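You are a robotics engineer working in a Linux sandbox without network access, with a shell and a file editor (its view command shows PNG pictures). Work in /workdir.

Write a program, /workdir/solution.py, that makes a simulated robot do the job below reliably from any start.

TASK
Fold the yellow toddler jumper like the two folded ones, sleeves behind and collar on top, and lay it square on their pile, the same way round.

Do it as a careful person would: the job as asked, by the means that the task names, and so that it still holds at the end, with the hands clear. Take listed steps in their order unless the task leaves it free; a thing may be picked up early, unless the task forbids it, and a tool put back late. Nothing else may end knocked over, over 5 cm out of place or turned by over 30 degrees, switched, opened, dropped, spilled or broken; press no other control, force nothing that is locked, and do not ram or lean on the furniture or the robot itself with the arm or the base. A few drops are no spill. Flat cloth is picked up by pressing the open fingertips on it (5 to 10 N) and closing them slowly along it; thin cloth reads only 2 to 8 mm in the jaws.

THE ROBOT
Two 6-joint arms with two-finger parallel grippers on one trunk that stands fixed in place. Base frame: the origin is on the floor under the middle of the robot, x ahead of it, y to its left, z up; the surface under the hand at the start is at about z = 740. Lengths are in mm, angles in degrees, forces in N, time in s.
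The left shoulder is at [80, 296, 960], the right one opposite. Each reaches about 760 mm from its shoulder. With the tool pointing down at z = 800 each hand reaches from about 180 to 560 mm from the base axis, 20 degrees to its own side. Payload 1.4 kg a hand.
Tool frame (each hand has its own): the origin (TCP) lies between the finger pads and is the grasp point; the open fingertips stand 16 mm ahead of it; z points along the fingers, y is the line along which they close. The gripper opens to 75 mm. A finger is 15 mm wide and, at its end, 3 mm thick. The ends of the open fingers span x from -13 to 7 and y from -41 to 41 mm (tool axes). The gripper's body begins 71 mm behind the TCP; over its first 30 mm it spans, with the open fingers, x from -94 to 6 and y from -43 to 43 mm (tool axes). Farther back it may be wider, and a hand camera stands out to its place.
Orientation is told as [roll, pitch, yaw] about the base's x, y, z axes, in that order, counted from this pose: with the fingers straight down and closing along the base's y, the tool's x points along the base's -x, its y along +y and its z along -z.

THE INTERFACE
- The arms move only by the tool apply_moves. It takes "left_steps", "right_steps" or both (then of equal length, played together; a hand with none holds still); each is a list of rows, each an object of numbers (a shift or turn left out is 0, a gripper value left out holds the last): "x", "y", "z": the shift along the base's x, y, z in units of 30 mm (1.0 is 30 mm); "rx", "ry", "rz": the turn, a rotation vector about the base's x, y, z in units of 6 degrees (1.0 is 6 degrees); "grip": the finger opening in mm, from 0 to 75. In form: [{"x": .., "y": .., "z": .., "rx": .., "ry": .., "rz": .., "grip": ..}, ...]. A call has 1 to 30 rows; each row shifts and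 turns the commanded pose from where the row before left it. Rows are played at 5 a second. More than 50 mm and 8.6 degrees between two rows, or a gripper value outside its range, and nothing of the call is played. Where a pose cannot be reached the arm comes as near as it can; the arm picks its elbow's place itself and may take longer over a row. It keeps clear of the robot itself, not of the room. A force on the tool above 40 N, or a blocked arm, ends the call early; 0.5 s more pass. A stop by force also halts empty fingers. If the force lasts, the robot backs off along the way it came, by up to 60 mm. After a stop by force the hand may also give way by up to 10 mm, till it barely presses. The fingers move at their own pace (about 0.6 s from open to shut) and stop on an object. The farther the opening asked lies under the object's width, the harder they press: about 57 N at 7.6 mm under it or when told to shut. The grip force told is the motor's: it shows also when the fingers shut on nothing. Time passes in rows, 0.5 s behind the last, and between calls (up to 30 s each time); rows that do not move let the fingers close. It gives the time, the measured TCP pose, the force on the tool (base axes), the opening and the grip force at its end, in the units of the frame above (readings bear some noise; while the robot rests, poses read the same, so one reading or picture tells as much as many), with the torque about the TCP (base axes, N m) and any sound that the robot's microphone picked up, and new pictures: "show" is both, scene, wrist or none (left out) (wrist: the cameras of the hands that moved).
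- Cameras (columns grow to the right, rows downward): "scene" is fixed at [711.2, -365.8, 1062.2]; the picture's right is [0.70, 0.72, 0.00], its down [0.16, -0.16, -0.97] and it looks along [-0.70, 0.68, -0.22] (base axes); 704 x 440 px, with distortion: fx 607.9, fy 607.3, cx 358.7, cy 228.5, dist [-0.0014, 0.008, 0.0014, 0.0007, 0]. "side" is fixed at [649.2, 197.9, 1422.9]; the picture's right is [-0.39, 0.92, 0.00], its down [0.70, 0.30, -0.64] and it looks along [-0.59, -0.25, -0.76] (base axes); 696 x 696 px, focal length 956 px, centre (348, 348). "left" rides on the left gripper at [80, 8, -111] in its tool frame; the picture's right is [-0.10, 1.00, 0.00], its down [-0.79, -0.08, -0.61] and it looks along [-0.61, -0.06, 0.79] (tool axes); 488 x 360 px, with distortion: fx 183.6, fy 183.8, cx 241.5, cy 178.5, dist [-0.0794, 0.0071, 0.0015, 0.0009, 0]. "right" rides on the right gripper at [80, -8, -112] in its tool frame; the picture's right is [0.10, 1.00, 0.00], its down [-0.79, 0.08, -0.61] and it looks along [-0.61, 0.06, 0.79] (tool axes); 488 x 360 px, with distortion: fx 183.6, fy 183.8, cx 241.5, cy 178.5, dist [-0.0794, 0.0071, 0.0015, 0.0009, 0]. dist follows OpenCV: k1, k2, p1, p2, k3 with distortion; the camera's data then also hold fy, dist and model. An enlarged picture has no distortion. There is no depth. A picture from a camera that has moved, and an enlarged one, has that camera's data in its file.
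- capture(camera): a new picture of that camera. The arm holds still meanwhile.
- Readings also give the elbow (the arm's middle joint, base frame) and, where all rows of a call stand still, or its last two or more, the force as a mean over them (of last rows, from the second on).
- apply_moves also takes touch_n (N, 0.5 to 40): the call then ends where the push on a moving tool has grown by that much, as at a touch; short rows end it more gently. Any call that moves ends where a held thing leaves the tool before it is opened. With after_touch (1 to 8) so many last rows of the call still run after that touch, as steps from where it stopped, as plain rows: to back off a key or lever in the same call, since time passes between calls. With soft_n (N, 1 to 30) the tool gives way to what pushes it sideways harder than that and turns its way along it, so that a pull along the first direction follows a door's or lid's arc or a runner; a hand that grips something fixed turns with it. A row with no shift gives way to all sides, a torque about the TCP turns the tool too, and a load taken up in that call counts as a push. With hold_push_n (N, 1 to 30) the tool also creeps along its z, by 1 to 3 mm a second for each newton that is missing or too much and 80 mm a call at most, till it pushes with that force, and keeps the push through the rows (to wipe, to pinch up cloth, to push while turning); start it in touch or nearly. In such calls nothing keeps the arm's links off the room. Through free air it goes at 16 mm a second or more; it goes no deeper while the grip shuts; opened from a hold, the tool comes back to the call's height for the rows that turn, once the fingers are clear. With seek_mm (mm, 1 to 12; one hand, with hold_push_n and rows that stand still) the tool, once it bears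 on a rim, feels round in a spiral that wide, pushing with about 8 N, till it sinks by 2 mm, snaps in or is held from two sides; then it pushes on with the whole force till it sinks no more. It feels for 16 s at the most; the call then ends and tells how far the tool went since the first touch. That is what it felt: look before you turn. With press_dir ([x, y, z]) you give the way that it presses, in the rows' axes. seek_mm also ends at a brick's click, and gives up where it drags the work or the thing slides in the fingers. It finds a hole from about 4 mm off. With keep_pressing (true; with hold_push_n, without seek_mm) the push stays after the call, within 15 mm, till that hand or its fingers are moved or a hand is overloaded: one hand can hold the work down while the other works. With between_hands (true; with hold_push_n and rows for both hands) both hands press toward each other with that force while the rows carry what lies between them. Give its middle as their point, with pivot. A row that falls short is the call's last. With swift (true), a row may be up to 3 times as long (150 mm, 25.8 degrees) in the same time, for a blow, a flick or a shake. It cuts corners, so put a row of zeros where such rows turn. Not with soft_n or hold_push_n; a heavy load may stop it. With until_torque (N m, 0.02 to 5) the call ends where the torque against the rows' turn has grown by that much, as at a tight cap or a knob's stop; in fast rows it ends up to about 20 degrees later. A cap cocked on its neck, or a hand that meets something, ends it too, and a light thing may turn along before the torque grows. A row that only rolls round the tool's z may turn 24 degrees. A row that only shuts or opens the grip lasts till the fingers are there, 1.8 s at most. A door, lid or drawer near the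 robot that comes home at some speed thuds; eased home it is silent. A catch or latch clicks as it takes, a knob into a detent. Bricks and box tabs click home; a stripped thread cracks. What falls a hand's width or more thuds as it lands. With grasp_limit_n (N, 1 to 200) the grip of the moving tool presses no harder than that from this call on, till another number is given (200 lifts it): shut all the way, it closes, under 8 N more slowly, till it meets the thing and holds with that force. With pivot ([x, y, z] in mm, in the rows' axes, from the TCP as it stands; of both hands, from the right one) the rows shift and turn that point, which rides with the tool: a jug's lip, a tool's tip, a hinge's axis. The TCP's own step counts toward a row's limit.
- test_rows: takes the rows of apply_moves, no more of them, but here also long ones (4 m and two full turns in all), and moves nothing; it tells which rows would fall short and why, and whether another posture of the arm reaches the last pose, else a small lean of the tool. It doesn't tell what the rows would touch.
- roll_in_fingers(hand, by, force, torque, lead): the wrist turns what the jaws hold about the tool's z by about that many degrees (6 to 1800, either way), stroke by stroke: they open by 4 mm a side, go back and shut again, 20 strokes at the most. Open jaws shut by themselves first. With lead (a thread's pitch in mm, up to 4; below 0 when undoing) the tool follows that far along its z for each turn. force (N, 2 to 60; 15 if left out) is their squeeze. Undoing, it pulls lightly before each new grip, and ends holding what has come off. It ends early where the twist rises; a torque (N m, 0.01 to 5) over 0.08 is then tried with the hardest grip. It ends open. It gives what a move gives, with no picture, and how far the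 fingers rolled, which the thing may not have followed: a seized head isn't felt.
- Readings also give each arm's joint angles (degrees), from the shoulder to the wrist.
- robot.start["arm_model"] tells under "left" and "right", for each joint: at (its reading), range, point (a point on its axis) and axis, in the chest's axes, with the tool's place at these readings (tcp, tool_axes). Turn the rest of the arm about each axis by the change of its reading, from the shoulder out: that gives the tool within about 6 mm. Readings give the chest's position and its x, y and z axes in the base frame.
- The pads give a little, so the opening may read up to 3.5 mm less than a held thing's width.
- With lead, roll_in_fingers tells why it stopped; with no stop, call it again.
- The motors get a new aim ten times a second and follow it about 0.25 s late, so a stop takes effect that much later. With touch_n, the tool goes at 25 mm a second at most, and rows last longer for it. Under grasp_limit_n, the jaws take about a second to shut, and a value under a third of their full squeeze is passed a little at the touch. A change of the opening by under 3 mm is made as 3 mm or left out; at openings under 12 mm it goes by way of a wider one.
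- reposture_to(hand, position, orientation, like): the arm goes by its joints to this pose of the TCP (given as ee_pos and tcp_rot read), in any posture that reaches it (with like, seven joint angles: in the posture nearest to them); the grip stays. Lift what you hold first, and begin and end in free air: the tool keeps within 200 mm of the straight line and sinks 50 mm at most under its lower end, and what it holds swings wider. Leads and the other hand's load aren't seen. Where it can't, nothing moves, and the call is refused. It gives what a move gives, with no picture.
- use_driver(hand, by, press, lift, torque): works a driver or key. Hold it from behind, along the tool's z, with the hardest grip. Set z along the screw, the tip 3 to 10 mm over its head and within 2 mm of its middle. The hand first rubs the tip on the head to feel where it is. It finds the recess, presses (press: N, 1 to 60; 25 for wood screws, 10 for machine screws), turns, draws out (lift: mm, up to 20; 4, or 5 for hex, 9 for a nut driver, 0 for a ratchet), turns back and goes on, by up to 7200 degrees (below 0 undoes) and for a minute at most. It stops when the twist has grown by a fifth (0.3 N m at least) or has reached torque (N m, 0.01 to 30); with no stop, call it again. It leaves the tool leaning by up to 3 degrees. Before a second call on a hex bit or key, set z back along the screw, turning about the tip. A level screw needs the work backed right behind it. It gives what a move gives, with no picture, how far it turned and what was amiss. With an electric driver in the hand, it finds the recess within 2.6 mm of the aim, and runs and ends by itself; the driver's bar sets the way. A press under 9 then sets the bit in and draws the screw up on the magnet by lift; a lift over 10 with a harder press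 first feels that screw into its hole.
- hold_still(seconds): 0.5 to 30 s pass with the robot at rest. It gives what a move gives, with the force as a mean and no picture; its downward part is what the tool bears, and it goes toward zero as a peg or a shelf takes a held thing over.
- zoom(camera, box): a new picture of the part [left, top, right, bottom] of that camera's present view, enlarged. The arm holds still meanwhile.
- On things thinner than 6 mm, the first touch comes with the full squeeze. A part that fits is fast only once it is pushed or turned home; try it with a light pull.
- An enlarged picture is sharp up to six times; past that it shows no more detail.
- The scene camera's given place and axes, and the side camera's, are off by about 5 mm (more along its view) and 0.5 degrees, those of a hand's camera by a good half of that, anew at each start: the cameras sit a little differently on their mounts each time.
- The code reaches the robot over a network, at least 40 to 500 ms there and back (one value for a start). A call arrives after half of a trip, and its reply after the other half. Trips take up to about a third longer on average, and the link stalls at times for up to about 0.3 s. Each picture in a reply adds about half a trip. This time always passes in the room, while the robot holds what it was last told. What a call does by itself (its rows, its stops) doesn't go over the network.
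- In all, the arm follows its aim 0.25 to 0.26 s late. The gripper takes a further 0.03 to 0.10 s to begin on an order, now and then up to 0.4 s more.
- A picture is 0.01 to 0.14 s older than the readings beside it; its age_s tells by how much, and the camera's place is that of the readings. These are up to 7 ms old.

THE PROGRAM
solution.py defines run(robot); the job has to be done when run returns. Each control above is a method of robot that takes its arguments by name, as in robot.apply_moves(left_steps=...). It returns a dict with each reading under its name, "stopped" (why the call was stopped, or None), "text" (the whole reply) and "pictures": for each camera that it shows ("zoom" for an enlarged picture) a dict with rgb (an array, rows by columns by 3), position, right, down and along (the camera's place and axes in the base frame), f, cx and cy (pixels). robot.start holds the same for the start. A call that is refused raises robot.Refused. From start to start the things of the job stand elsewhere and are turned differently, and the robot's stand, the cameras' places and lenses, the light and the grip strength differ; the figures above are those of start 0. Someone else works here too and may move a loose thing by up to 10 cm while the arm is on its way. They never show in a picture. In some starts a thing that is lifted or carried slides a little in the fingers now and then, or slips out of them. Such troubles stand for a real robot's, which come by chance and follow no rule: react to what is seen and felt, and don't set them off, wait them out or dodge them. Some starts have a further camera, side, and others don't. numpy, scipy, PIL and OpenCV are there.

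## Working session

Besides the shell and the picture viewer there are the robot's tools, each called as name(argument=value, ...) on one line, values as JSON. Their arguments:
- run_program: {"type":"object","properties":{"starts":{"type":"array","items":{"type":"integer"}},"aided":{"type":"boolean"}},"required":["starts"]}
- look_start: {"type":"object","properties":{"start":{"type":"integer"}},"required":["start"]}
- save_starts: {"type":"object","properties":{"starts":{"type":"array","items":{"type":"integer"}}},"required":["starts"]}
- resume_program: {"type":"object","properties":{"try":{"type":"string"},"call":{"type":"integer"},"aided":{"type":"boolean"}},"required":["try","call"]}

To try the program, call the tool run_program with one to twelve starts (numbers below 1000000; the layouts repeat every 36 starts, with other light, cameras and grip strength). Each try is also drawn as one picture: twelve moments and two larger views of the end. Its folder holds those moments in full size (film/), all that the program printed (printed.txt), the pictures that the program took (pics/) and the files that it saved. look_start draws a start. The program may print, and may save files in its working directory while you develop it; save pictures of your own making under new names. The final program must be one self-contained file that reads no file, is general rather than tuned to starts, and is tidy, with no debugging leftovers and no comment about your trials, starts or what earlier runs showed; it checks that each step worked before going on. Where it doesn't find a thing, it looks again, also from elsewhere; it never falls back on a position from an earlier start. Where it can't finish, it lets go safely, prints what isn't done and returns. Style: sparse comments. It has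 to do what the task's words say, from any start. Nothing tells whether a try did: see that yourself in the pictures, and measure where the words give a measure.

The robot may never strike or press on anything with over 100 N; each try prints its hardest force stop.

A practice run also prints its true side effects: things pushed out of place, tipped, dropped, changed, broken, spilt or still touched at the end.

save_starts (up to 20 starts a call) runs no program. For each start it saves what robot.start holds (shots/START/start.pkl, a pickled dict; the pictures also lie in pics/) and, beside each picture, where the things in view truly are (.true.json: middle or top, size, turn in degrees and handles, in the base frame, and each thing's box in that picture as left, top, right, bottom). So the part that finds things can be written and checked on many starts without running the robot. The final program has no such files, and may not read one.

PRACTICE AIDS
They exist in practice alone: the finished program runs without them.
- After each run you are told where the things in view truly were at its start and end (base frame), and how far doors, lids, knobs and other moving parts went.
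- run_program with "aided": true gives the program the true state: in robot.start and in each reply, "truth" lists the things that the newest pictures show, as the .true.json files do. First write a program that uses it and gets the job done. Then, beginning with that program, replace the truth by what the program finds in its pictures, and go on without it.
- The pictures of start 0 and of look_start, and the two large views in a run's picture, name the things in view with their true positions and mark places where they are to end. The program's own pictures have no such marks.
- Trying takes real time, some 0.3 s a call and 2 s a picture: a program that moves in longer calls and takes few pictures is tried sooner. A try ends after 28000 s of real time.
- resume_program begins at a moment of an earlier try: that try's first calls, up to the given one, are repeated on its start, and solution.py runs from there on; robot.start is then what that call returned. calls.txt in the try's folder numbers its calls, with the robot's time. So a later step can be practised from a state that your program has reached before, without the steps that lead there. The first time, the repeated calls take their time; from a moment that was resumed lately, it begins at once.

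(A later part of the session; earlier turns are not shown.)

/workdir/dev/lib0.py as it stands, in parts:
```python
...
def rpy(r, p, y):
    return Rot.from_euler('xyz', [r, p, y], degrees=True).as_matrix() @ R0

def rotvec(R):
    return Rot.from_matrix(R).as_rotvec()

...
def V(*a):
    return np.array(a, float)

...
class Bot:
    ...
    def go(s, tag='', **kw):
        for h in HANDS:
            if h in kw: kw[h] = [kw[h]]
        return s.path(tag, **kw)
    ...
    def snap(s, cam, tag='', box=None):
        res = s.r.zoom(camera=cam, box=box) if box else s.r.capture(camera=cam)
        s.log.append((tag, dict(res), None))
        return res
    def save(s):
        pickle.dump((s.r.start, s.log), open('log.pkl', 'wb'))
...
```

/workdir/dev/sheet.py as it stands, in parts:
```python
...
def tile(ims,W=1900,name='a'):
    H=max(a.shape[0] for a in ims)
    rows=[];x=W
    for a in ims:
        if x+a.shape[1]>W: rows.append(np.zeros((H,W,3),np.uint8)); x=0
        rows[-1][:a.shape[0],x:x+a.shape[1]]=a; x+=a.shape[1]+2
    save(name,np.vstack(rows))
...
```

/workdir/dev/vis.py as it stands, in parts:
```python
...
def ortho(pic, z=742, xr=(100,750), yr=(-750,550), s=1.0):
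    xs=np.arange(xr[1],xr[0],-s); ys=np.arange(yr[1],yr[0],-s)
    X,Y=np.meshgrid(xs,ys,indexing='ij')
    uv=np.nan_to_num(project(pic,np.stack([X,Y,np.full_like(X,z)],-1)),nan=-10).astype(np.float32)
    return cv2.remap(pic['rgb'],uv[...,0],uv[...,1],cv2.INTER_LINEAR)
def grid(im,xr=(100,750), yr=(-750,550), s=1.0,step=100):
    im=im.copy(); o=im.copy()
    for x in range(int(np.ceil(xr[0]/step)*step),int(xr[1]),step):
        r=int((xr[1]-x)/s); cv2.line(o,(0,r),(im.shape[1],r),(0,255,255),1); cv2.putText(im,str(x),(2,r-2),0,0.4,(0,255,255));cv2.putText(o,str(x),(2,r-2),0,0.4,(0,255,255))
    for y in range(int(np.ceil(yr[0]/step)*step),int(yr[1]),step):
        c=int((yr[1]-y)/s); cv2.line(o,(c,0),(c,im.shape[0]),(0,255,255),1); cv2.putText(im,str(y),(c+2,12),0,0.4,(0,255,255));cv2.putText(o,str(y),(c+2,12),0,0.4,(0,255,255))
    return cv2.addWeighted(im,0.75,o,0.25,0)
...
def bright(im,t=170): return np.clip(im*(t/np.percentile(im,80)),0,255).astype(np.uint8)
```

run_program(starts=[8], aided=true)

```text
start 8: the program ran to its end; ended at 50 s after 17 calls; force stops 0; side effects: none; picture: runs/005_start8/film.png
truly, at the start (base frame, mm): yellow toddler jumper middle [413.0, 0.0, 742.0], its own corners (two of the hem, then the upper outer ends) [[312.0, 353.0, 746.0], [312.0, -353.0, 746.0], [555.0, -165.0, 741.0], [555.0, 164.0, 741.0]], the middle of its top edge [596.0, 0.0, 742.0], 100% lying open; folded toddler jumper middle [352.0, -504.0, 778.0], turned -89.0 degrees; folded toddler jumper middle [346.0, -497.0, 753.0], turned -91.0 degrees
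truly, at the end (base frame, mm): yellow toddler jumper middle [454.0, -2.0, 750.0], its own corners (two of the hem, then the upper outer ends) [[616.0, 116.0, 742.0], [616.0, -109.0, 742.0], [354.0, -128.0, 755.0], [358.0, 120.0, 758.0]], the middle of its top edge [374.0, 18.0, 746.0], 53% lying open; folded toddler jumper middle [352.0, -504.0, 778.0], turned -89.0 degrees; folded toddler jumper middle [346.0, -497.0, 753.0], turned -91.0 degrees
 [-0.8  5.4  0.2] F [-1.1, 0.5, -0.5] w 3.2 12.1
#11 down t=38.2 real 246 
    l [ 575.4   92.4 1039.6] [-0.9, -68.2, -0.9] err [ -4.6  -7.6 -10.4] [-0.3  1.8 -1.7] F [1.7, -2.4, 0.2] w 3.6 13.3
    r [ 558.3 -101.7 1016.2] [-2.1, -64.8, 2.5] err [-21.7  -1.7 -33.8] [-0.9  5.2  0.6] F [-0.3, 0.2, -0.4] w 3.2 11.9
#12 down t=41.3 real 267 
    l [415.5  92.5 876.8] [-2.6, -59.2, 0.6] err [-4.5 -7.5 -3.2] [-1.3  0.8 -1.6] F [-0.4, -2.2, 0.1] w 3.6 13.9
    r [401.8 -99.1 854.4] [0.8, -55.9, -0.2] err [-18.2   0.9 -25.6] [0.4 4.1 0.5] F [0.7, 1.5, 0.4] w 3.2 11.6
#13 down t=43.4 real 282 
    l [327.5  90.7 806.8] [-3.0, -48.9, 1.5] err [37.5 -9.3 31.8] [-2.  -3.9 -0.7] F [0.7, -1.2, -0.3] w 3.6 12.9
    r [328.9 -97.8 791.1] [1.0, -47.1, -0.9] err [38.9  2.2 16.1] [ 0.7 -2.1 -0.2] F [0.1, 1.9, 0.1] w 3.2 11.9
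    | left hand out of reach, approached as far as the arm can: row 5 (row 5: the arm would meet the robot's body; short by 3.0 mm and 0.0 degrees)
    | right hand out of reach, approached as far as the arm can: row 5 (row 5: the arm would meet the robot's body; short by 23.0 mm and 2.0 degrees)
#14 open t=45.1 real 294 
    l [324.7  97.3 803.6] [-0.9, -48.6, 0.3] err [34.7 -2.7 28.6] [-0.6 -3.6 -0.4] F [-1.1, -0.1, -0.2] w 39.6 0.0
    r [ 326.2 -101.5  789.2] [-0.3, -46.4, 0.0] err [36.2 -1.5 14.2] [-0.2 -1.4 -0.2] F [0.0, -0.5, 0.8] w 40.3 0.0
    | left hand out of reach, approached as far as the arm can: row 1 (row 1: the arm would meet the robot's body; short by 17.0 mm and 1.0 degrees)
    | right hand out of reach, approached as far as the arm can: row 1 (row 1: the arm would meet the robot's body; short by 14.0 mm and 1.0 degrees)
#15 away t=46.4 real 299 
    l [324.7  97.4 803.5] [-0.9, -48.6, 0.3] err [ 64.7  -2.6 -26.5] [ -0.7 -18.6  -0.3] F [0.5, -0.7, 0.4] w 39.6 0.1
    r [ 326.2 -101.6  789.1] [-0.4, -46.4, 0.0] err [ 66.2  -1.6 -40.9] [ -0.3 -16.4  -0.2] F [0.2, -0.3, 0.9] w 40.3 0.1
    | left hand out of reach, approached as far as the arm can: row 1 (row 1: the arm would meet the robot's body; short by 22.0 mm and 6.0 degrees)
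    | right hand out of reach, approached as far as the arm can: row 1 (row 1: the arm would meet the robot's body; short by 26.0 mm and 5.0 degrees)
#16 look t=49.2 real 305 
    l [396.2 160.6 980.4] [1.2, -15.3, -0.6] err [-3.8  0.6  0.4] [ 1.2 -0.3 -0.3] F [-1.4, 0.1, -1.1] w 74.5 0.0
    r [ 396.9 -170.5  975.5] [-1.6, -14.9, 1.3] err [ -3.1 -10.5  -4.5] [-1.5  0.1  0.9] F [-1.2, -0.4, -0.1] w 74.9 0.0
```

```bash
cd /workdir/dev; head -42 ../runs/005_start8/printed.txt; python3 sheet.py 005 scene,side,left 235
```

```text
#1 over t=3.1 real 4 
    l [558.  101.4 789.2] [-0.3, -34.9, 0.5] err [3.  1.4 4.2] [-0.2  0.1  0.3] F [1.1, -1.8, -0.3] w 40.0 0.1
    r [553.2 -98.5 788.4] [0.3, -34.8, 0.0] err [-1.8  1.5  3.4] [0.2 0.2 0.2] F [-2.9, -0.5, 1.0] w 40.0 0.1
#2 touch t=5.9 real 11 stopped in row 9 (left hand): the force on the tool changed by as much as was asked; the commanded pose now lies on the row's line, as far along as the tool got
    l [557.7  99.4 764.1] [-0.4, -35.2, 0.4] err [ 2.7 -0.6 24.1] [-0.3 -0.2  0.2] F [0.5, 0.6, 0.6] w 40.0 0.0
#3 close t=14.7 real 91 
    l [576.1  91.3 761.9] [-2.7, -39.7, 2.0] err [18.4 -8.1 -2.2] [-1.7 -4.5  0.2] F [-2.1, 0.4, 7.4] w 3.6 13.8
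#4 touch t=17.8 real 113 stopped in row 12 (right hand): the force on the tool changed by as much as was asked; the commanded pose now lies on the row's line, as far along as the tool got
    r [559.2 -94.8 764.2] [1.2, -36.3, -0.5] err [ 6.1  2.8 20.1] [ 0.6 -1.5 -0. ] F [0.3, -0.4, -0.3] w 40.0 0.1
#5 close t=26.3 real 164 
    r [578.7 -86.9 760.9] [3.7, -41.0, -2.2] err [19.5  7.9 -3.3] [ 1.8 -4.7 -0.1] F [-2.4, -0.6, 6.6] w 3.2 12.5
#6 lift t=27.8 real 176 
    l [551.1  93.7 793.2] [-1.8, -34.2, 0.0] err [-3.9 -6.3 -6.8] [-1.5  0.8 -1. ] F [1.2, -0.6, -1.4] w 3.6 13.3
    r [539.1 -99.  767.1] [-0.2, -31.4, 0.7] err [-15.9   1.  -32.9] [-0.2  3.6  0.6] F [0.4, 1.9, 0.5] w 3.2 11.5
#7 lift t=30.3 real 193 
    l [474.7  92.  945. ] [-1.7, -48.6, 0.0] err [-5.3 -8.  -5. ] [-1.1  1.4 -1.3] F [1.6, -3.5, 0.1] w 3.6 13.5
    r [ 462.7 -100.6  920.1] [0.2, -45.5, 0.5] err [-17.3  -0.6 -29.9] [0.1 4.5 0.6] F [0.5, 2.0, 0.2] w 3.2 12.2
#8 lift t=33.3 real 213 
    l [ 447.5   93.  1169.9] [-1.2, -67.8, -0.4] err [ -2.5  -7.  -10.1] [-0.4  2.2 -1.5] F [-1.9, -0.9, -2.2] w 3.6 12.9
    r [ 431.7 -101.9 1141.7] [-1.1, -64.4, 0.8] err [-18.3  -1.9 -38.3] [-0.5  5.6 -0.2] F [-0.9, 0.9, -1.6] w 3.2 11.7
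#10 out t=36.1 real 232 
    l [ 612.9   93.  1146.8] [-0.6, -77.8, -0.8] err [ -7.1  -7.  -13.2] [-0.1  2.2 -1.4] F [-2.7, 0.0, -1.7] w 3.6 13.6
    r [ 594.6 -102.1 1124.8] [-3.1, -74.6, 3.2] err [-25.4  -2.1 -35.2] [-0.8  5.4  0.2] F [-1.1, 0.5, -0.5] w 3.2 12.1
#11 down t=38.2 real 246 
    l [ 575.4   92.4 1039.6] [-0.9, -68.2, -0.9] err [ -4.6  -7.6 -10.4] [-0.3  1.8 -1.7] F [1.7, -2.4, 0.2] w 3.6 13.3
    r [ 558.3 -101.7 1016.2] [-2.1, -64.8, 2.5] err [-21.7  -1.7 -33.8] [-0.9  5.2  0.6] F [-0.3, 0.2, -0.4] w 3.2 11.9
#12 down t=41.3 real 267 
    l [415.5  92.5 876.8] [-2.6, -59.2, 0.6] err [-4.5 -7.5 -3.2] [-1.3  0.8 -1.6] F [-0.4, -2.2, 0.1] w 3.6 13.9
    r [401.8 -99.1 854.4] [0.8, -55.9, -0.2] err [-18.2   0.9 -25.6] [0.4 4.1 0.5] F [0.7, 1.5, 0.4] w 3.2 11.6
#13 down t=43.4 real 282 
    l [327.5  90.7 806.8] [-3.0, -48.9, 1.5] err [37.5 -9.3 31.8] [-2.  -3.9 -0.7] F [0.7, -1.2, -0.3] w 3.6 12.9
    r [328.9 -97.8 791.1] [1.0, -47.1, -0.9] err [38.9  2.2 16.1] [ 0.7 -2.1 -0.2] F [0.1, 1.9, 0.1] w 3.2 11.9
    | left hand out of reach, approached as far as the arm can: row 5 (row 5: the arm would meet the robot's body; short by 3.0 mm and 0.0 degrees)
    | right hand out of reach, approached as far as the arm can: row 5 (row 5: the arm would meet the robot's body; short by 23.0 mm and 2.0 degrees)
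#14 open t=45.1 real 294 
    l [324.7  97.3 803.6] [-0.9, -48.6, 0.3] err [34.7 -2.7 28.6] [-0.6 -3.6 -0.4] F [-1.1, -0.1, -0.2] w 39.6 0.0
    r [ 326.2 -101.5  789.2] [-0.3, -46.4, 0.0] err [36.2 -1.5 14.2] [-0.2 -1.4 -0.2] F [0.0, -0.5, 0.8] w 40.3 0.0
    | left hand out of reach, approached as far as the arm can: row 1 (row 1: the arm would meet the robot's body; short by 17.0 mm and 1.0 degrees)
    | right hand out of reach, approached as far as the arm can: row 1 (row 1: the arm would meet the robot's body; short by 14.0 mm and 1.0 degrees)
#15 away t=46.4 real 299 
    l [324.7  97.4 803.5] [-0.9, -48.6, 0.3] err [ 64.7  -2.6 -26.5] [ -0.7 -18.6  -0.3] F [0.5, -0.7, 0.4] w 39.6 0.1
    r [ 326.2 -101.6  789.1] [-0.4, -46.4, 0.0] err [ 66.2  -1.6 -40.9] [ -0.3 -16.4  -0.2] F [0.2, -0.3, 0.9] w 40.3 0.1
```

View /workdir/v/a.png

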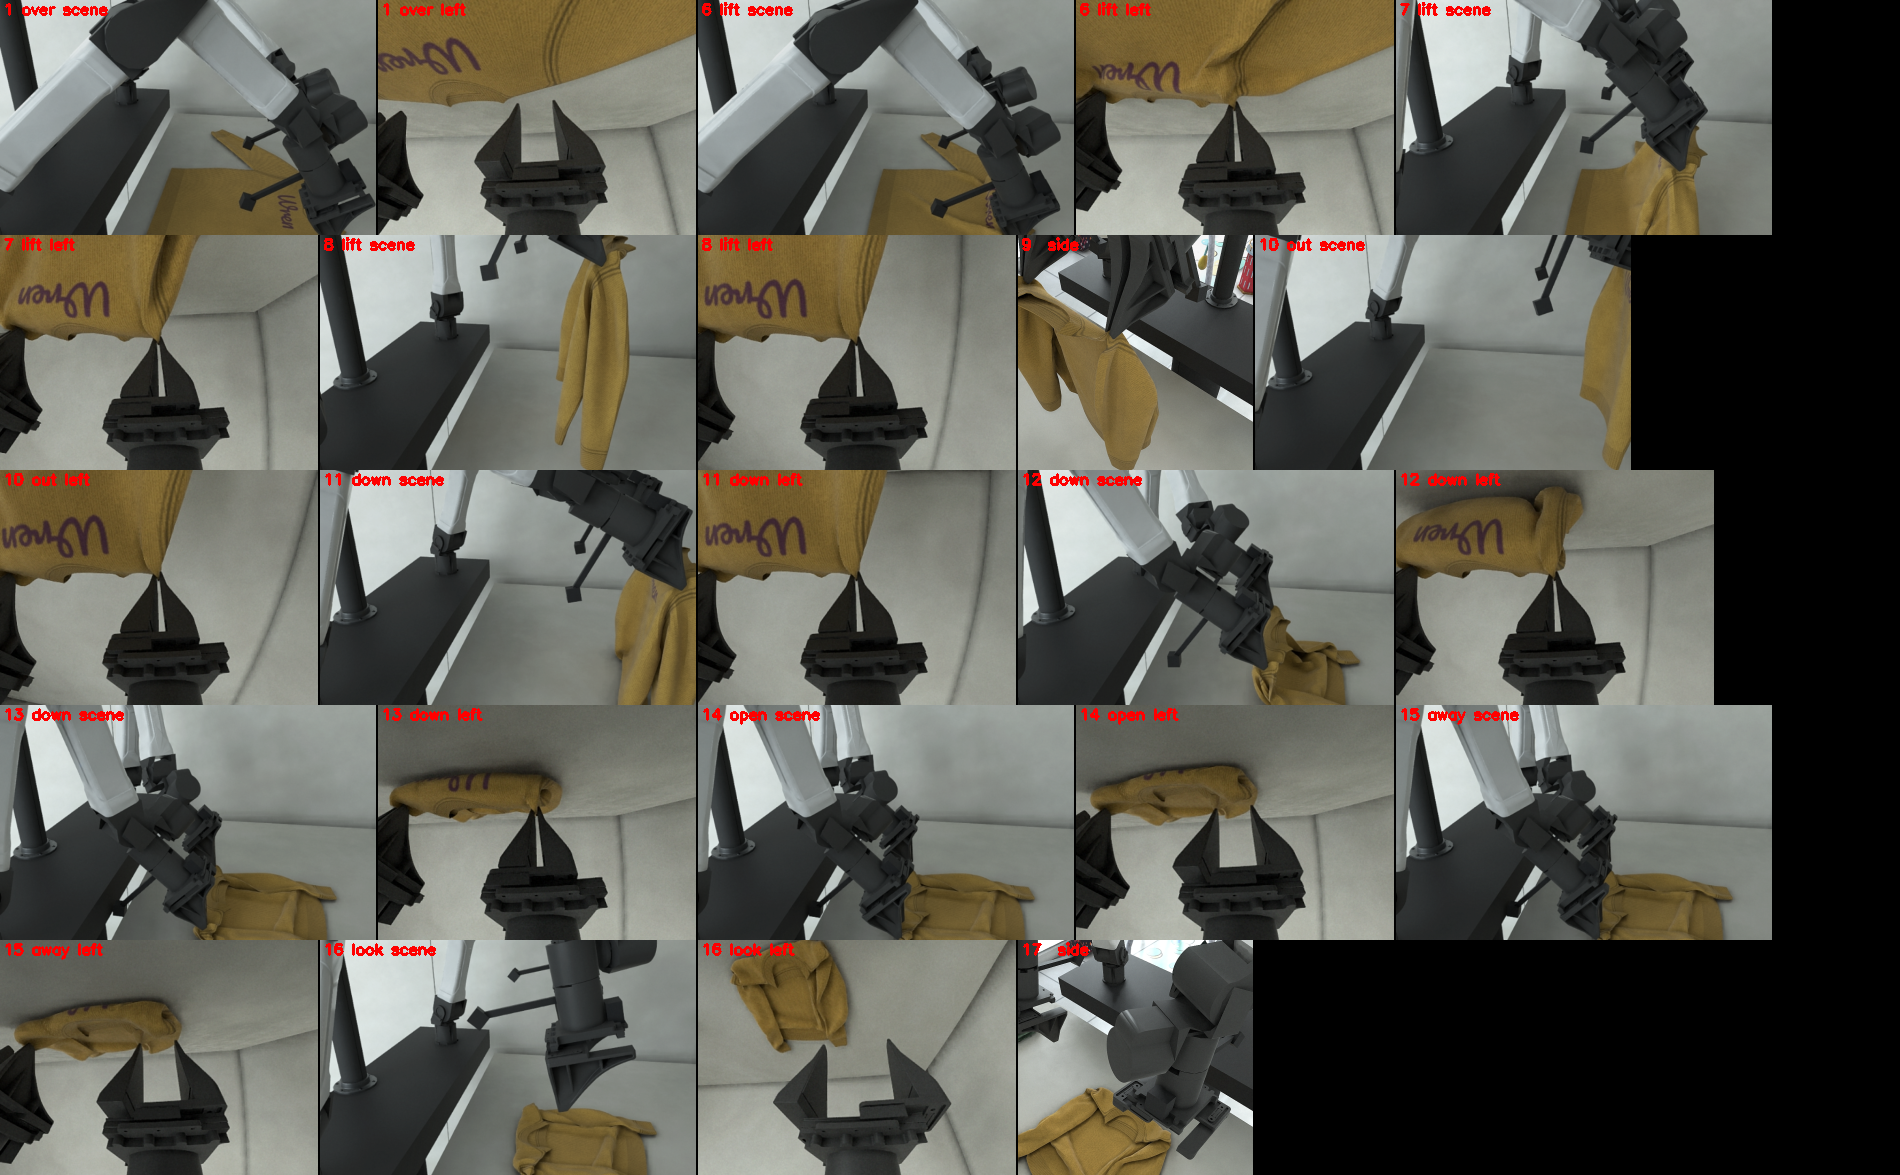

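```bash
cd /workdir/dev; python3 -c "
from sheet import *
st,log=pickle.load(open('../runs/005_start8/log.pkl','rb'))
kw=dict(xr=(200,750),yr=(-250,250),s=0.9)
ims=[grid(bright(ortho(log[15][1]['pictures'][c],**kw)),**kw) for c in ['left','right']]
ims.append(bright(log[16][1]['pictures']['side']['rgb']))
ims+= [bright(log[8][1]['pictures']['side']['rgb']),bright(log[7][1]['pictures']['scene']['rgb']),bright(log[7][1]['pictures']['right']['rgb'])]
tile(ims)
print(log[15][1]['truth'])
print(log[2][1]['text'])
"
```

```text
[{'name': 'yellow toddler jumper', 'centre': [454.0, -2.0, 750.0], 'corners': [[331.0, -107.0, 760.0], [625.0, -148.0, 750.0], [618.0, 120.0, 743.0], [313.0, 108.0, 763.0]], 'top_z': 784.0, 'own_corners': [[616.0, 116.0, 742.0], [616.0, -109.0, 742.0], [354.0, -128.0, 755.0], [358.0, 120.0, 758.0]], 'lies_open': 0.53, 'neck': [374.0, 18.0, 746.0]}, {'name': 'folded toddler jumper', 'centre': [352.0, -504.0, 778.0], 'size': [184.0, 183.0, 26.0], 'yaw': -89.0, 'tilt': 0, 'foot_top_z': [766.0, 791.0]}, {'name': 'folded toddler jumper', 'centre': [346.0, -497.0, 753.0], 'size': [184.0, 183.0, 26.0], 'yaw': -91.0, 'tilt': 0, 'foot_top_z': [739.0, 767.0]}]
clock: 14.7
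left_ee_pos: [576.1, 91.3, 761.9]
left_tcp_rot: [-2.7, -39.7, 2.0]
left_ft_force: [-2.1, 0.4, 7.4]
left_mean force: [-1.78, 0.76, 5.22]
left_wrist_torque: [0.02, 0.01, -0.02]
left_grip_width: 3.6
left_grasp_force: 13.8
left_joint angles: [24.6, 53.7, 0.0, 83.8, 4.8, 104.1, 20.8]
left_elbow: [272.0, 203.1, 1116.1]
right_ee_pos: [553.1, -97.7, 789.1]
right_tcp_rot: [0.3, -34.8, 0.0]
right_ft_force: [-0.9, -1.2, 0.0]
right_mean force: [-0.11, 0.05, 0.01]
right_wrist_torque: [-0.01, 0.0, 0.01]
right_grip_width: 40.0
right_grasp_force: 0.0
right_joint angles: [24.9, 48.6, 0.0, 84.0, 15.1, 103.6, 20.8]
right_elbow: [258.0, -207.9, 1135.0]
left joints allow a turn about the tool's z of: [140.0, -100.0]
chest position: [-0.2, -0.0, 960.0]
chest axes: [[1.0, 0.0, 0.0002], [0.0, 1.0, 0.0], [-0.0002, 0.0, 1.0]]
```

View /workdir/v/a.png

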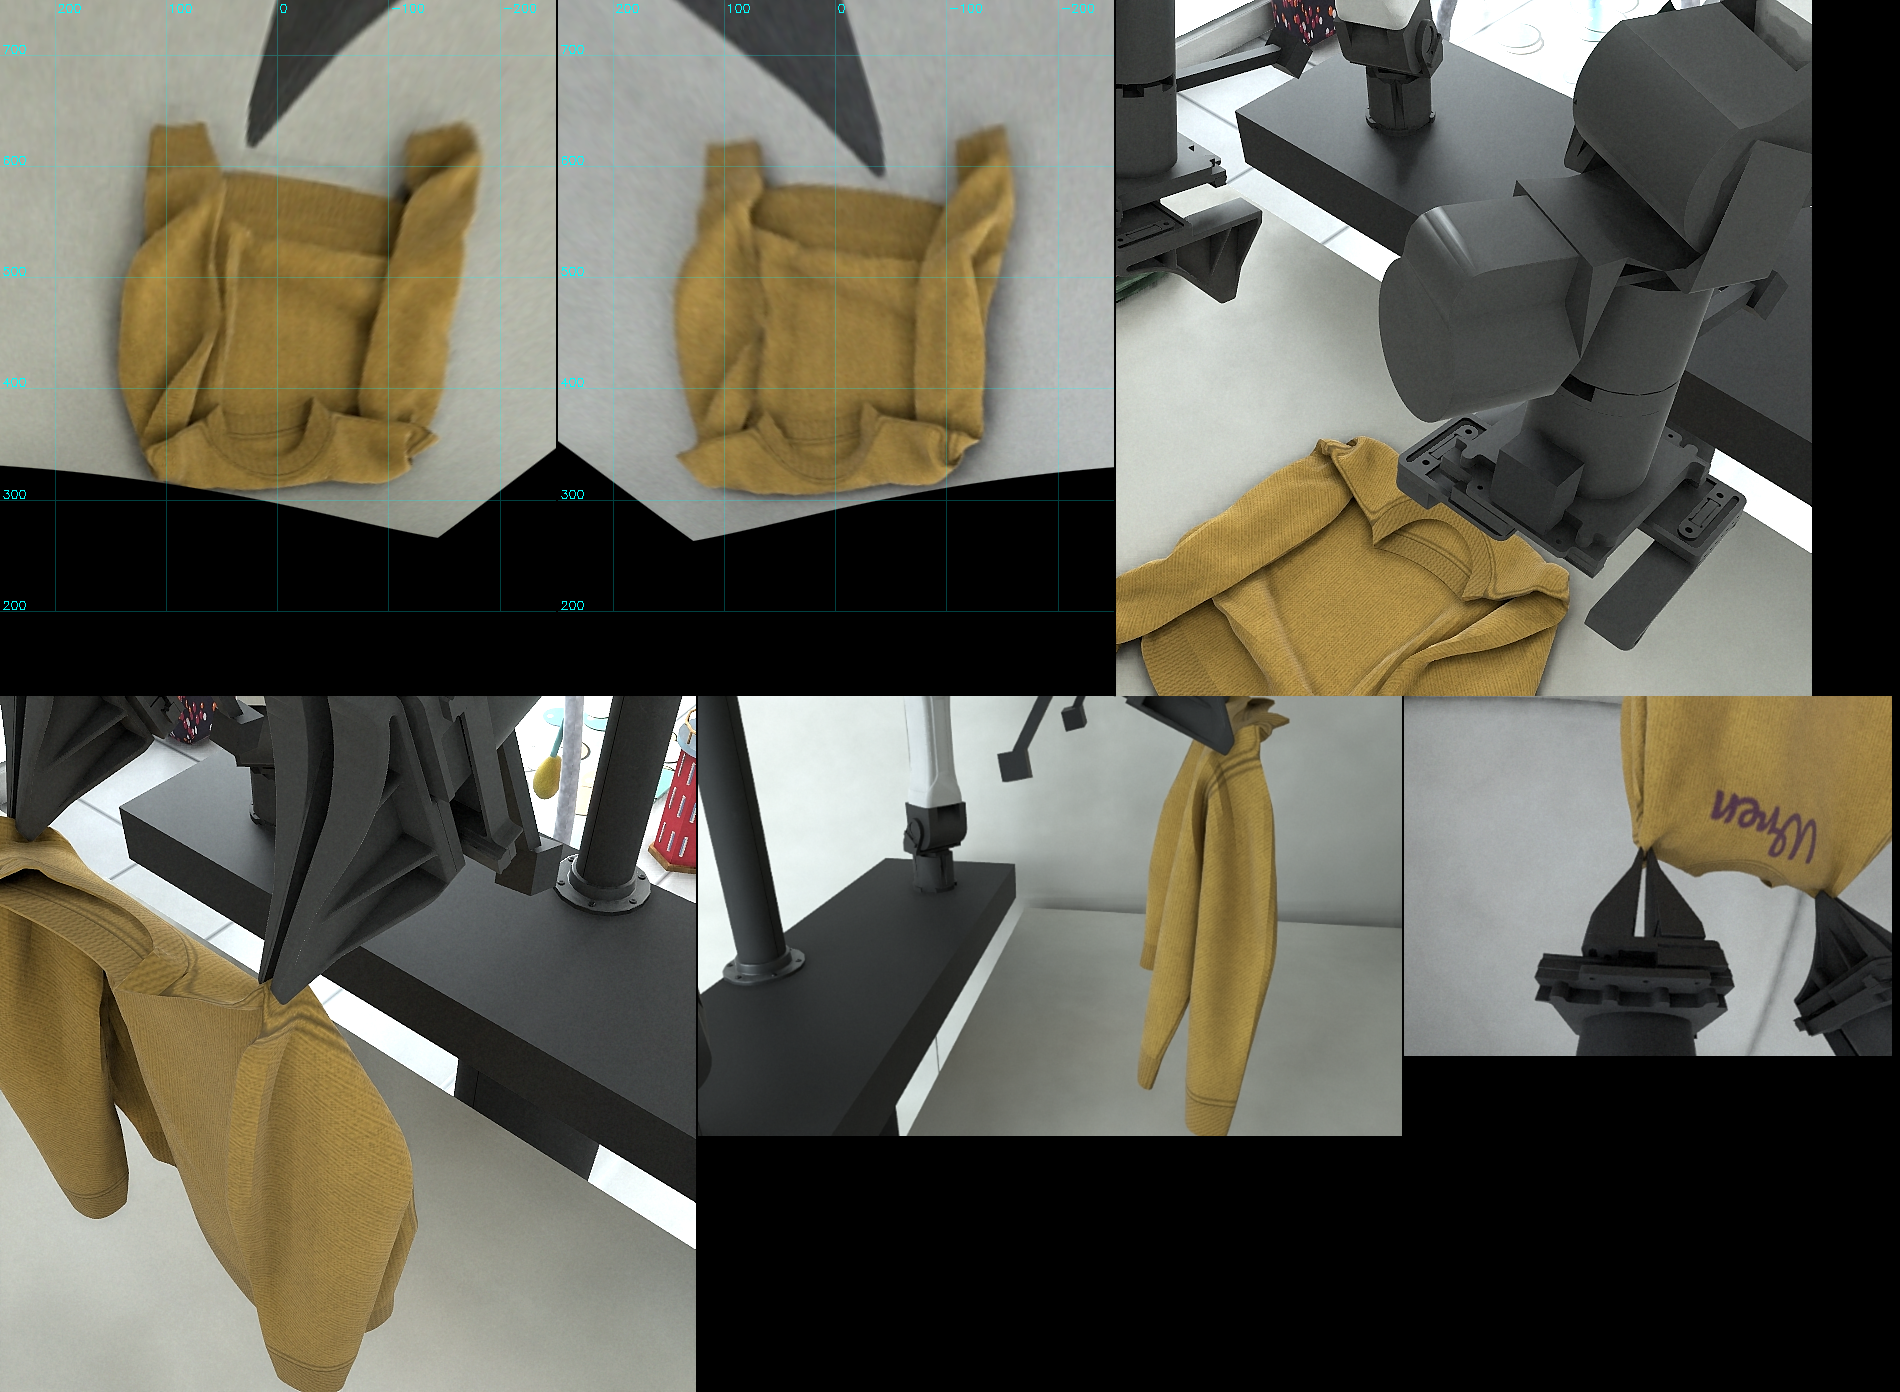

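```bash
cd /workdir/dev && which gcc g++ cc clang; python3 -c "import numba" ; python3 -c "import matplotlib"; cat > e3.py <<'EOF'
import re
def run(robot):
    b = Bot(robot)
    b.go('go', left=(V(350, 300, 950), rpy(0, -10, 0)), right=(V(420, -100, 900), rpy(0, -15, 0)))
    h = 'right'
    first = True
    for yaw in (0, 45, -45):
      for pitch in (15, 0, -20, -45, -70):
        out = []
        for z in (760, 830, 900, 970):
            R = rpy(0, pitch, yaw)
            p = V(440 if pitch < 0 else 380, -100, z)
            d = (p - b.cmd[h][0]) / 30; w = np.degrees(rotvec(R @ b.cmd[h][1].T)) / 6
            rows = [dict(zip(('x', 'y', 'z', 'rx', 'ry', 'rz'), map(float, [*d, *w])))] + [dict(x=-10 / 30)] * 29
            res = robot.test_rows(right_steps=rows)
            if first: print(res); first = False
            m = re.search(r'row[s]? (\d+)[^\n]{0,70}', res['text'])
            out.append((z, p[0] - 10 * (int(m.group(1)) - 2), 'body' in m.group(0)) if m else None)
        print(yaw, pitch, out)
    b.go('pile', right=(V(400, -480, 930), rpy(0, 5, 0)), show='wrist')
    b.snap('right', 'z', [130, 0, 370, 180])
    b.go('pile', right=(V(380, -330, 820), rpy(0, -30, -80)), show='wrist')
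    b.snap('right', 'z', [130, 0, 370, 180])
    b.save()
EOF
cat lib0.py e3.py > ../solution.py
```

```text
which: no gcc in (/usr/local/sbin:/usr/local/bin:/usr/sbin:/usr/bin:/sbin:/bin)
which: no g++ in (/usr/local/sbin:/usr/local/bin:/usr/sbin:/usr/bin:/sbin:/bin)
which: no cc in (/usr/local/sbin:/usr/local/bin:/usr/sbin:/usr/bin:/sbin:/bin)
which: no clang in (/usr/local/sbin:/usr/local/bin:/usr/sbin:/usr/bin:/sbin:/bin)
Traceback (most recent call last):
  File "<string>", line 1, in <module>
    import numba
ModuleNotFoundError: No module named 'numba'
Traceback (most recent call last):
  File "<string>", line 1, in <module>
    import matplotlib
ModuleNotFoundError: No module named 'matplotlib'
```

run_program(starts=[8], aided=true)

```text
start 8: the program ran to its end; ended at 23 s after 65 calls; force stops 0; side effects: none; picture: runs/006_start8/film.png
truly, at the start (base frame, mm): yellow toddler jumper middle [413.0, 0.0, 742.0], its own corners (two of the hem, then the upper outer ends) [[312.0, 353.0, 746.0], [312.0, -353.0, 746.0], [555.0, -165.0, 741.0], [555.0, 164.0, 741.0]], the middle of its top edge [596.0, 0.0, 742.0], 100% lying open; folded toddler jumper middle [352.0, -504.0, 778.0], turned -89.0 degrees; folded toddler jumper middle [346.0, -497.0, 753.0], turned -91.0 degrees
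truly, at the end (base frame, mm): yellow toddler jumper middle [413.0, 0.0, 742.0], its own corners (two of the hem, then the upper outer ends) [[312.0, 353.0, 746.0], [312.0, -353.0, 746.0], [555.0, -165.0, 741.0], [555.0, 164.0, 741.0]], the middle of its top edge [596.0, 0.0, 742.0], 100% lying open; folded toddler jumper middle [352.0, -504.0, 778.0], turned -89.0 degrees; folded toddler jumper middle [346.0, -497.0, 753.0], turned -91.0 degrees
h': [{'name': 'yellow toddler jumper', 'centre': [413.0, 0.0, 742.0], 'corners': [[312.0, -354.0, 742.0], [498.0, -247.0, 741.0], [498.0, 247.0, 741.0], [312.0, 354.0, 742.0]], 'top_z': 750.0, 'own_corners': [[312.0, 353.0, 746.0], [312.0, -353.0, 746.0], [555.0, -165.0, 741.0], [555.0, 164.0, 741.0]], 'lies_open': 1.0, 'neck': [596.0, 0.0, 742.0]}, {'name': 'folded toddler jumper', 'centre': [352.0, -504.0, 778.0], 'size': [184.0, 183.0, 26.0], 'yaw': -89.0, 'tilt': 0, 'foot_top_z': [766.0, 791.0]}, {'name': 'folded toddler jumper', 'centre': [346.0, -497.0, 753.0], 'size': [184.0, 183.0, 26.0], 'yaw': -91.0, 'tilt': 0, 'foot_top_z': [739.0, 767.0]}], 'pictures': {}}
0 15 [(760, np.float64(160.0), True), (830, np.float64(180.0), False), None, (970, np.float64(390.0), False)]
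0 0 [(760, np.float64(170.0), False), (830, np.float64(170.0), False), None, None]
0 -20 [(760, np.float64(310.0), False), (830, np.float64(180.0), True), None, None]
0 -45 [(760, np.float64(320.0), False), (830, np.float64(330.0), False), None, None]
0 -70 [(760, np.float64(380.0), False), (830, np.float64(320.0), False), (900, np.float64(320.0), False), (970, np.float64(170.0), False)]
45 15 [(760, np.float64(200.0), False), (830, np.float64(200.0), False), (900, np.float64(390.0), False), (970, np.float64(390.0), False)]
45 0 [(760, np.float64(220.0), False), (830, np.float64(210.0), False), None, None]
45 -20 [(760, np.float64(260.0), False), (830, np.float64(210.0), True), None, None]
45 -45 [(760, np.float64(280.0), False), (830, np.float64(280.0), False), None, None]
45 -70 [(760, np.float64(400.0), False), (830, np.float64(300.0), False), (900, np.float64(280.0), False), None]
-45 15 [(760, np.float64(200.0), False), (830, np.float64(200.0), False), None, None]
-45 0 [(760, np.float64(210.0), False), (830, np.float64(210.0), False), None, None]
-45 -20 [(760, np.float64(280.0), False), (830, np.float64(210.0), True), None, None]
-45 -45 [(760, np.float64(290.0), False), (830, np.float64(290.0), False), (900, np.float64(240.0), False), (970, np.float64(240.0), False)]
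-45 -70 [(760, np.float64(370.0), False), (830, np.float64(370.0), False), (900, np.float64(370.0), False), (970, np.float64(370.0), False)]
#2 pile t=18.3 real 39 
    r [ 400.1 -478.6  930.2] [0.1, 4.5, -0.2] err [0.1 1.4 0.2] [ 0.1 -0.5 -0.2] F [-2.1, 1.9, 0.1] w 74.9 0.1
#4 pile t=22.1 real 44 
    r [ 381.  -331.3  822.3] [0.4, -30.0, -80.1] err [ 1.  -1.3  2.3] [ 0.1 -0.3  0.1] F [-0.4, 0.4, 0.0] w 74.9 0.0
```

save_starts(starts=[44,80,116,152,188,224,260,296,332,368,404])

```text
shots/44: start.pkl, pics/000_scene.true.json, pics/000_right.true.json, pics/000_left.true.json, pics/000_side.true.json
shots/80: start.pkl, pics/000_scene.true.json, pics/000_right.true.json, pics/000_left.true.json, pics/000_side.true.json
shots/116: start.pkl, pics/000_scene.true.json, pics/000_right.true.json, pics/000_left.true.json, pics/000_side.true.json
shots/152: start.pkl, pics/000_scene.true.json, pics/000_right.true.json, pics/000_left.true.json, pics/000_side.true.json
shots/188: start.pkl, pics/000_scene.true.json, pics/000_right.true.json, pics/000_left.true.json, pics/000_side.true.json
shots/224: start.pkl, pics/000_scene.true.json, pics/000_right.true.json, pics/000_left.true.json, pics/000_side.true.json
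shots/260: start.pkl, pics/000_scene.true.json, pics/000_right.true.json, pics/000_left.true.json, pics/000_side.true.json
shots/296: start.pkl, pics/000_scene.true.json, pics/000_right.true.json, pics/000_left.true.json, pics/000_side.true.json
shots/332: start.pkl, pics/000_scene.true.json, pics/000_right.true.json, pics/000_left.true.json, pics/000_side.true.json
shots/368: start.pkl, pics/000_scene.true.json, pics/000_right.true.json, pics/000_left.true.json, pics/000_side.true.json
shots/404: start.pkl, pics/000_scene.true.json, pics/000_right.true.json, pics/000_left.true.json, pics/000_side.true.json
```

```bash
cd /workdir/dev; head -c 1200 ../runs/006_start8/printed.txt; echo; python3 sheet.py 006 right,zoom 600; python3 -c "
import pickle
for i in [8,44, 80, 116, 152, 188, 224, 260, 296, 332, 368, 404]:
    s=pickle.load(open(f'../shots/{i}/start.pkl','rb'))
    print(i,s['left_ee_pos'],s['pictures']['scene']['position'],s['pictures']['scene']['f'],s['pictures']['left']['f'],s['pictures']['left']['rgb'].shape, s['pictures']['left']['dist'])
"
```

```text
#1 go t=1.9 real 2 
    l [349.9 301.5 950.1] [0.1, -9.6, 0.3] err [-0.1  1.5  0.1] [0.1 0.4 0.3] F [-1.2, -1.3, -0.4] w 74.9 0.1
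    r [ 416.5 -100.4  900.2] [0.2, -14.6, -0.3] err [-3.5 -0.4  0.2] [ 0.2  0.4 -0.2] F [-2.4, -0.6, 0.0] w 74.9 0.1
{'stopped': None, 'text': "right hand would fall short: row 24, 25, 26, 27, 28, 29, 30 (row 24: the arm would meet the robot's body; short by 13.0 mm and 0.0 degrees; no clear posture reaches the last pose from here)", 'right hand would fall short': "row 24, 25, 26, 27, 28, 29, 30 (row 24: the arm would meet the robot's body; short by 13.0 mm and 0.0 degrees; no clear posture reaches the last pose from here)", 'truth': [{'name': 'yellow toddler jumper', 'centre': [413.0, 0.0, 742.0], 'corners': [[312.0, -354.0, 742.0], [498.0, -247.0, 741.0], [498.0, 247.0, 741.0], [312.0, 354.0, 742.0]], 'top_z': 750.0, 'own_corners': [[312.0, 353.0, 746.0], [312.0, -353.0, 746.0], [555.0, -165.0, 741.0], [555.0, 164.0, 741.0]], 'lies_open': 1.0, 'neck': [596.0, 0.0, 742.0]}, {'name': 'folded toddler jumper', 'centre': [352.0, -504.0, 778.0], 'size': [184.0, 183.0, 26.0], 'yaw': -89.0, 'tilt': 0, 'foot_top_z': [766.0, 791.0]}, {'name': 'folded toddler jum
8 [353.1, 179.2, 952.4] [ 383.6 -579.1 1184.3] 607.9 183.6 (360, 488, 3) [-0.0794  0.0071  0.0015  0.0009  0.    ]
44 [308.0, 129.4, 951.9] [ 332.1 -622.5 1093.7] 607.9 183.6 (360, 488, 3) [-0.0794  0.0071  0.0015  0.0009  0.    ]
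80 [350.9, 180.7, 951.7] [ -13.4 -505.6 1160.4] 607.9 183.6 (360, 488, 3) [-0.0794  0.0071  0.0015  0.0009  0.    ]
116 [313.2, 114.2, 952.2] [ 759.8 -417.8 1104. ] 607.9 183.6 (360, 488, 3) [-0.0794  0.0071  0.0015  0.0009  0.    ]
152 [308.6, 126.3, 1000.6] [ 563.  -586.3 1079.4] 607.9 183.6 (360, 488, 3) [-0.0794  0.0071  0.0015  0.0009  0.    ]
188 [317.9, 100.9, 952.1] [   6.4 -617.6 1082.4] 607.9 183.6 (360, 488, 3) [-0.0794  0.0071  0.0015  0.0009  0.    ]
224 [317.7, 106.7, 951.5] [ 267.7 -653.  1130.4] 607.9 183.6 (360, 488, 3) [-0.0794  0.0071  0.0015  0.0009  0.    ]
260 [311.3, 120.0, 952.2] [  16.2 -599.1 1096.5] 607.9 183.6 (360, 488, 3) [-0.0794  0.0071  0.0015  0.0009  0.    ]
296 [296.1, 156.9, 992.8] [ 169.9 -630.8 1076.7] 607.9 183.6 (360, 488, 3) [-0.0794  0.0071  0.0015  0.0009  0.    ]
332 [260.3, 80.9, 1009.5] [ 775.3  342.9 1170.5] 607.9 183.6 (360, 488, 3) [-0.0794  0.0071  0.0015  0.0009  0.    ]
368 [310.9, 120.3, 952.3] [ 158.9 -645.3 1101.1] 607.9 183.6 (360, 488, 3) [-0.0794  0.0071  0.0015  0.0009  0.    ]
404 [304.3, 138.6, 1020.5] [ 506.2 -587.  1079.8] 607.9 183.6 (360, 488, 3) [-0.0794  0.0071  0.0015  0.0009  0.    ]
```

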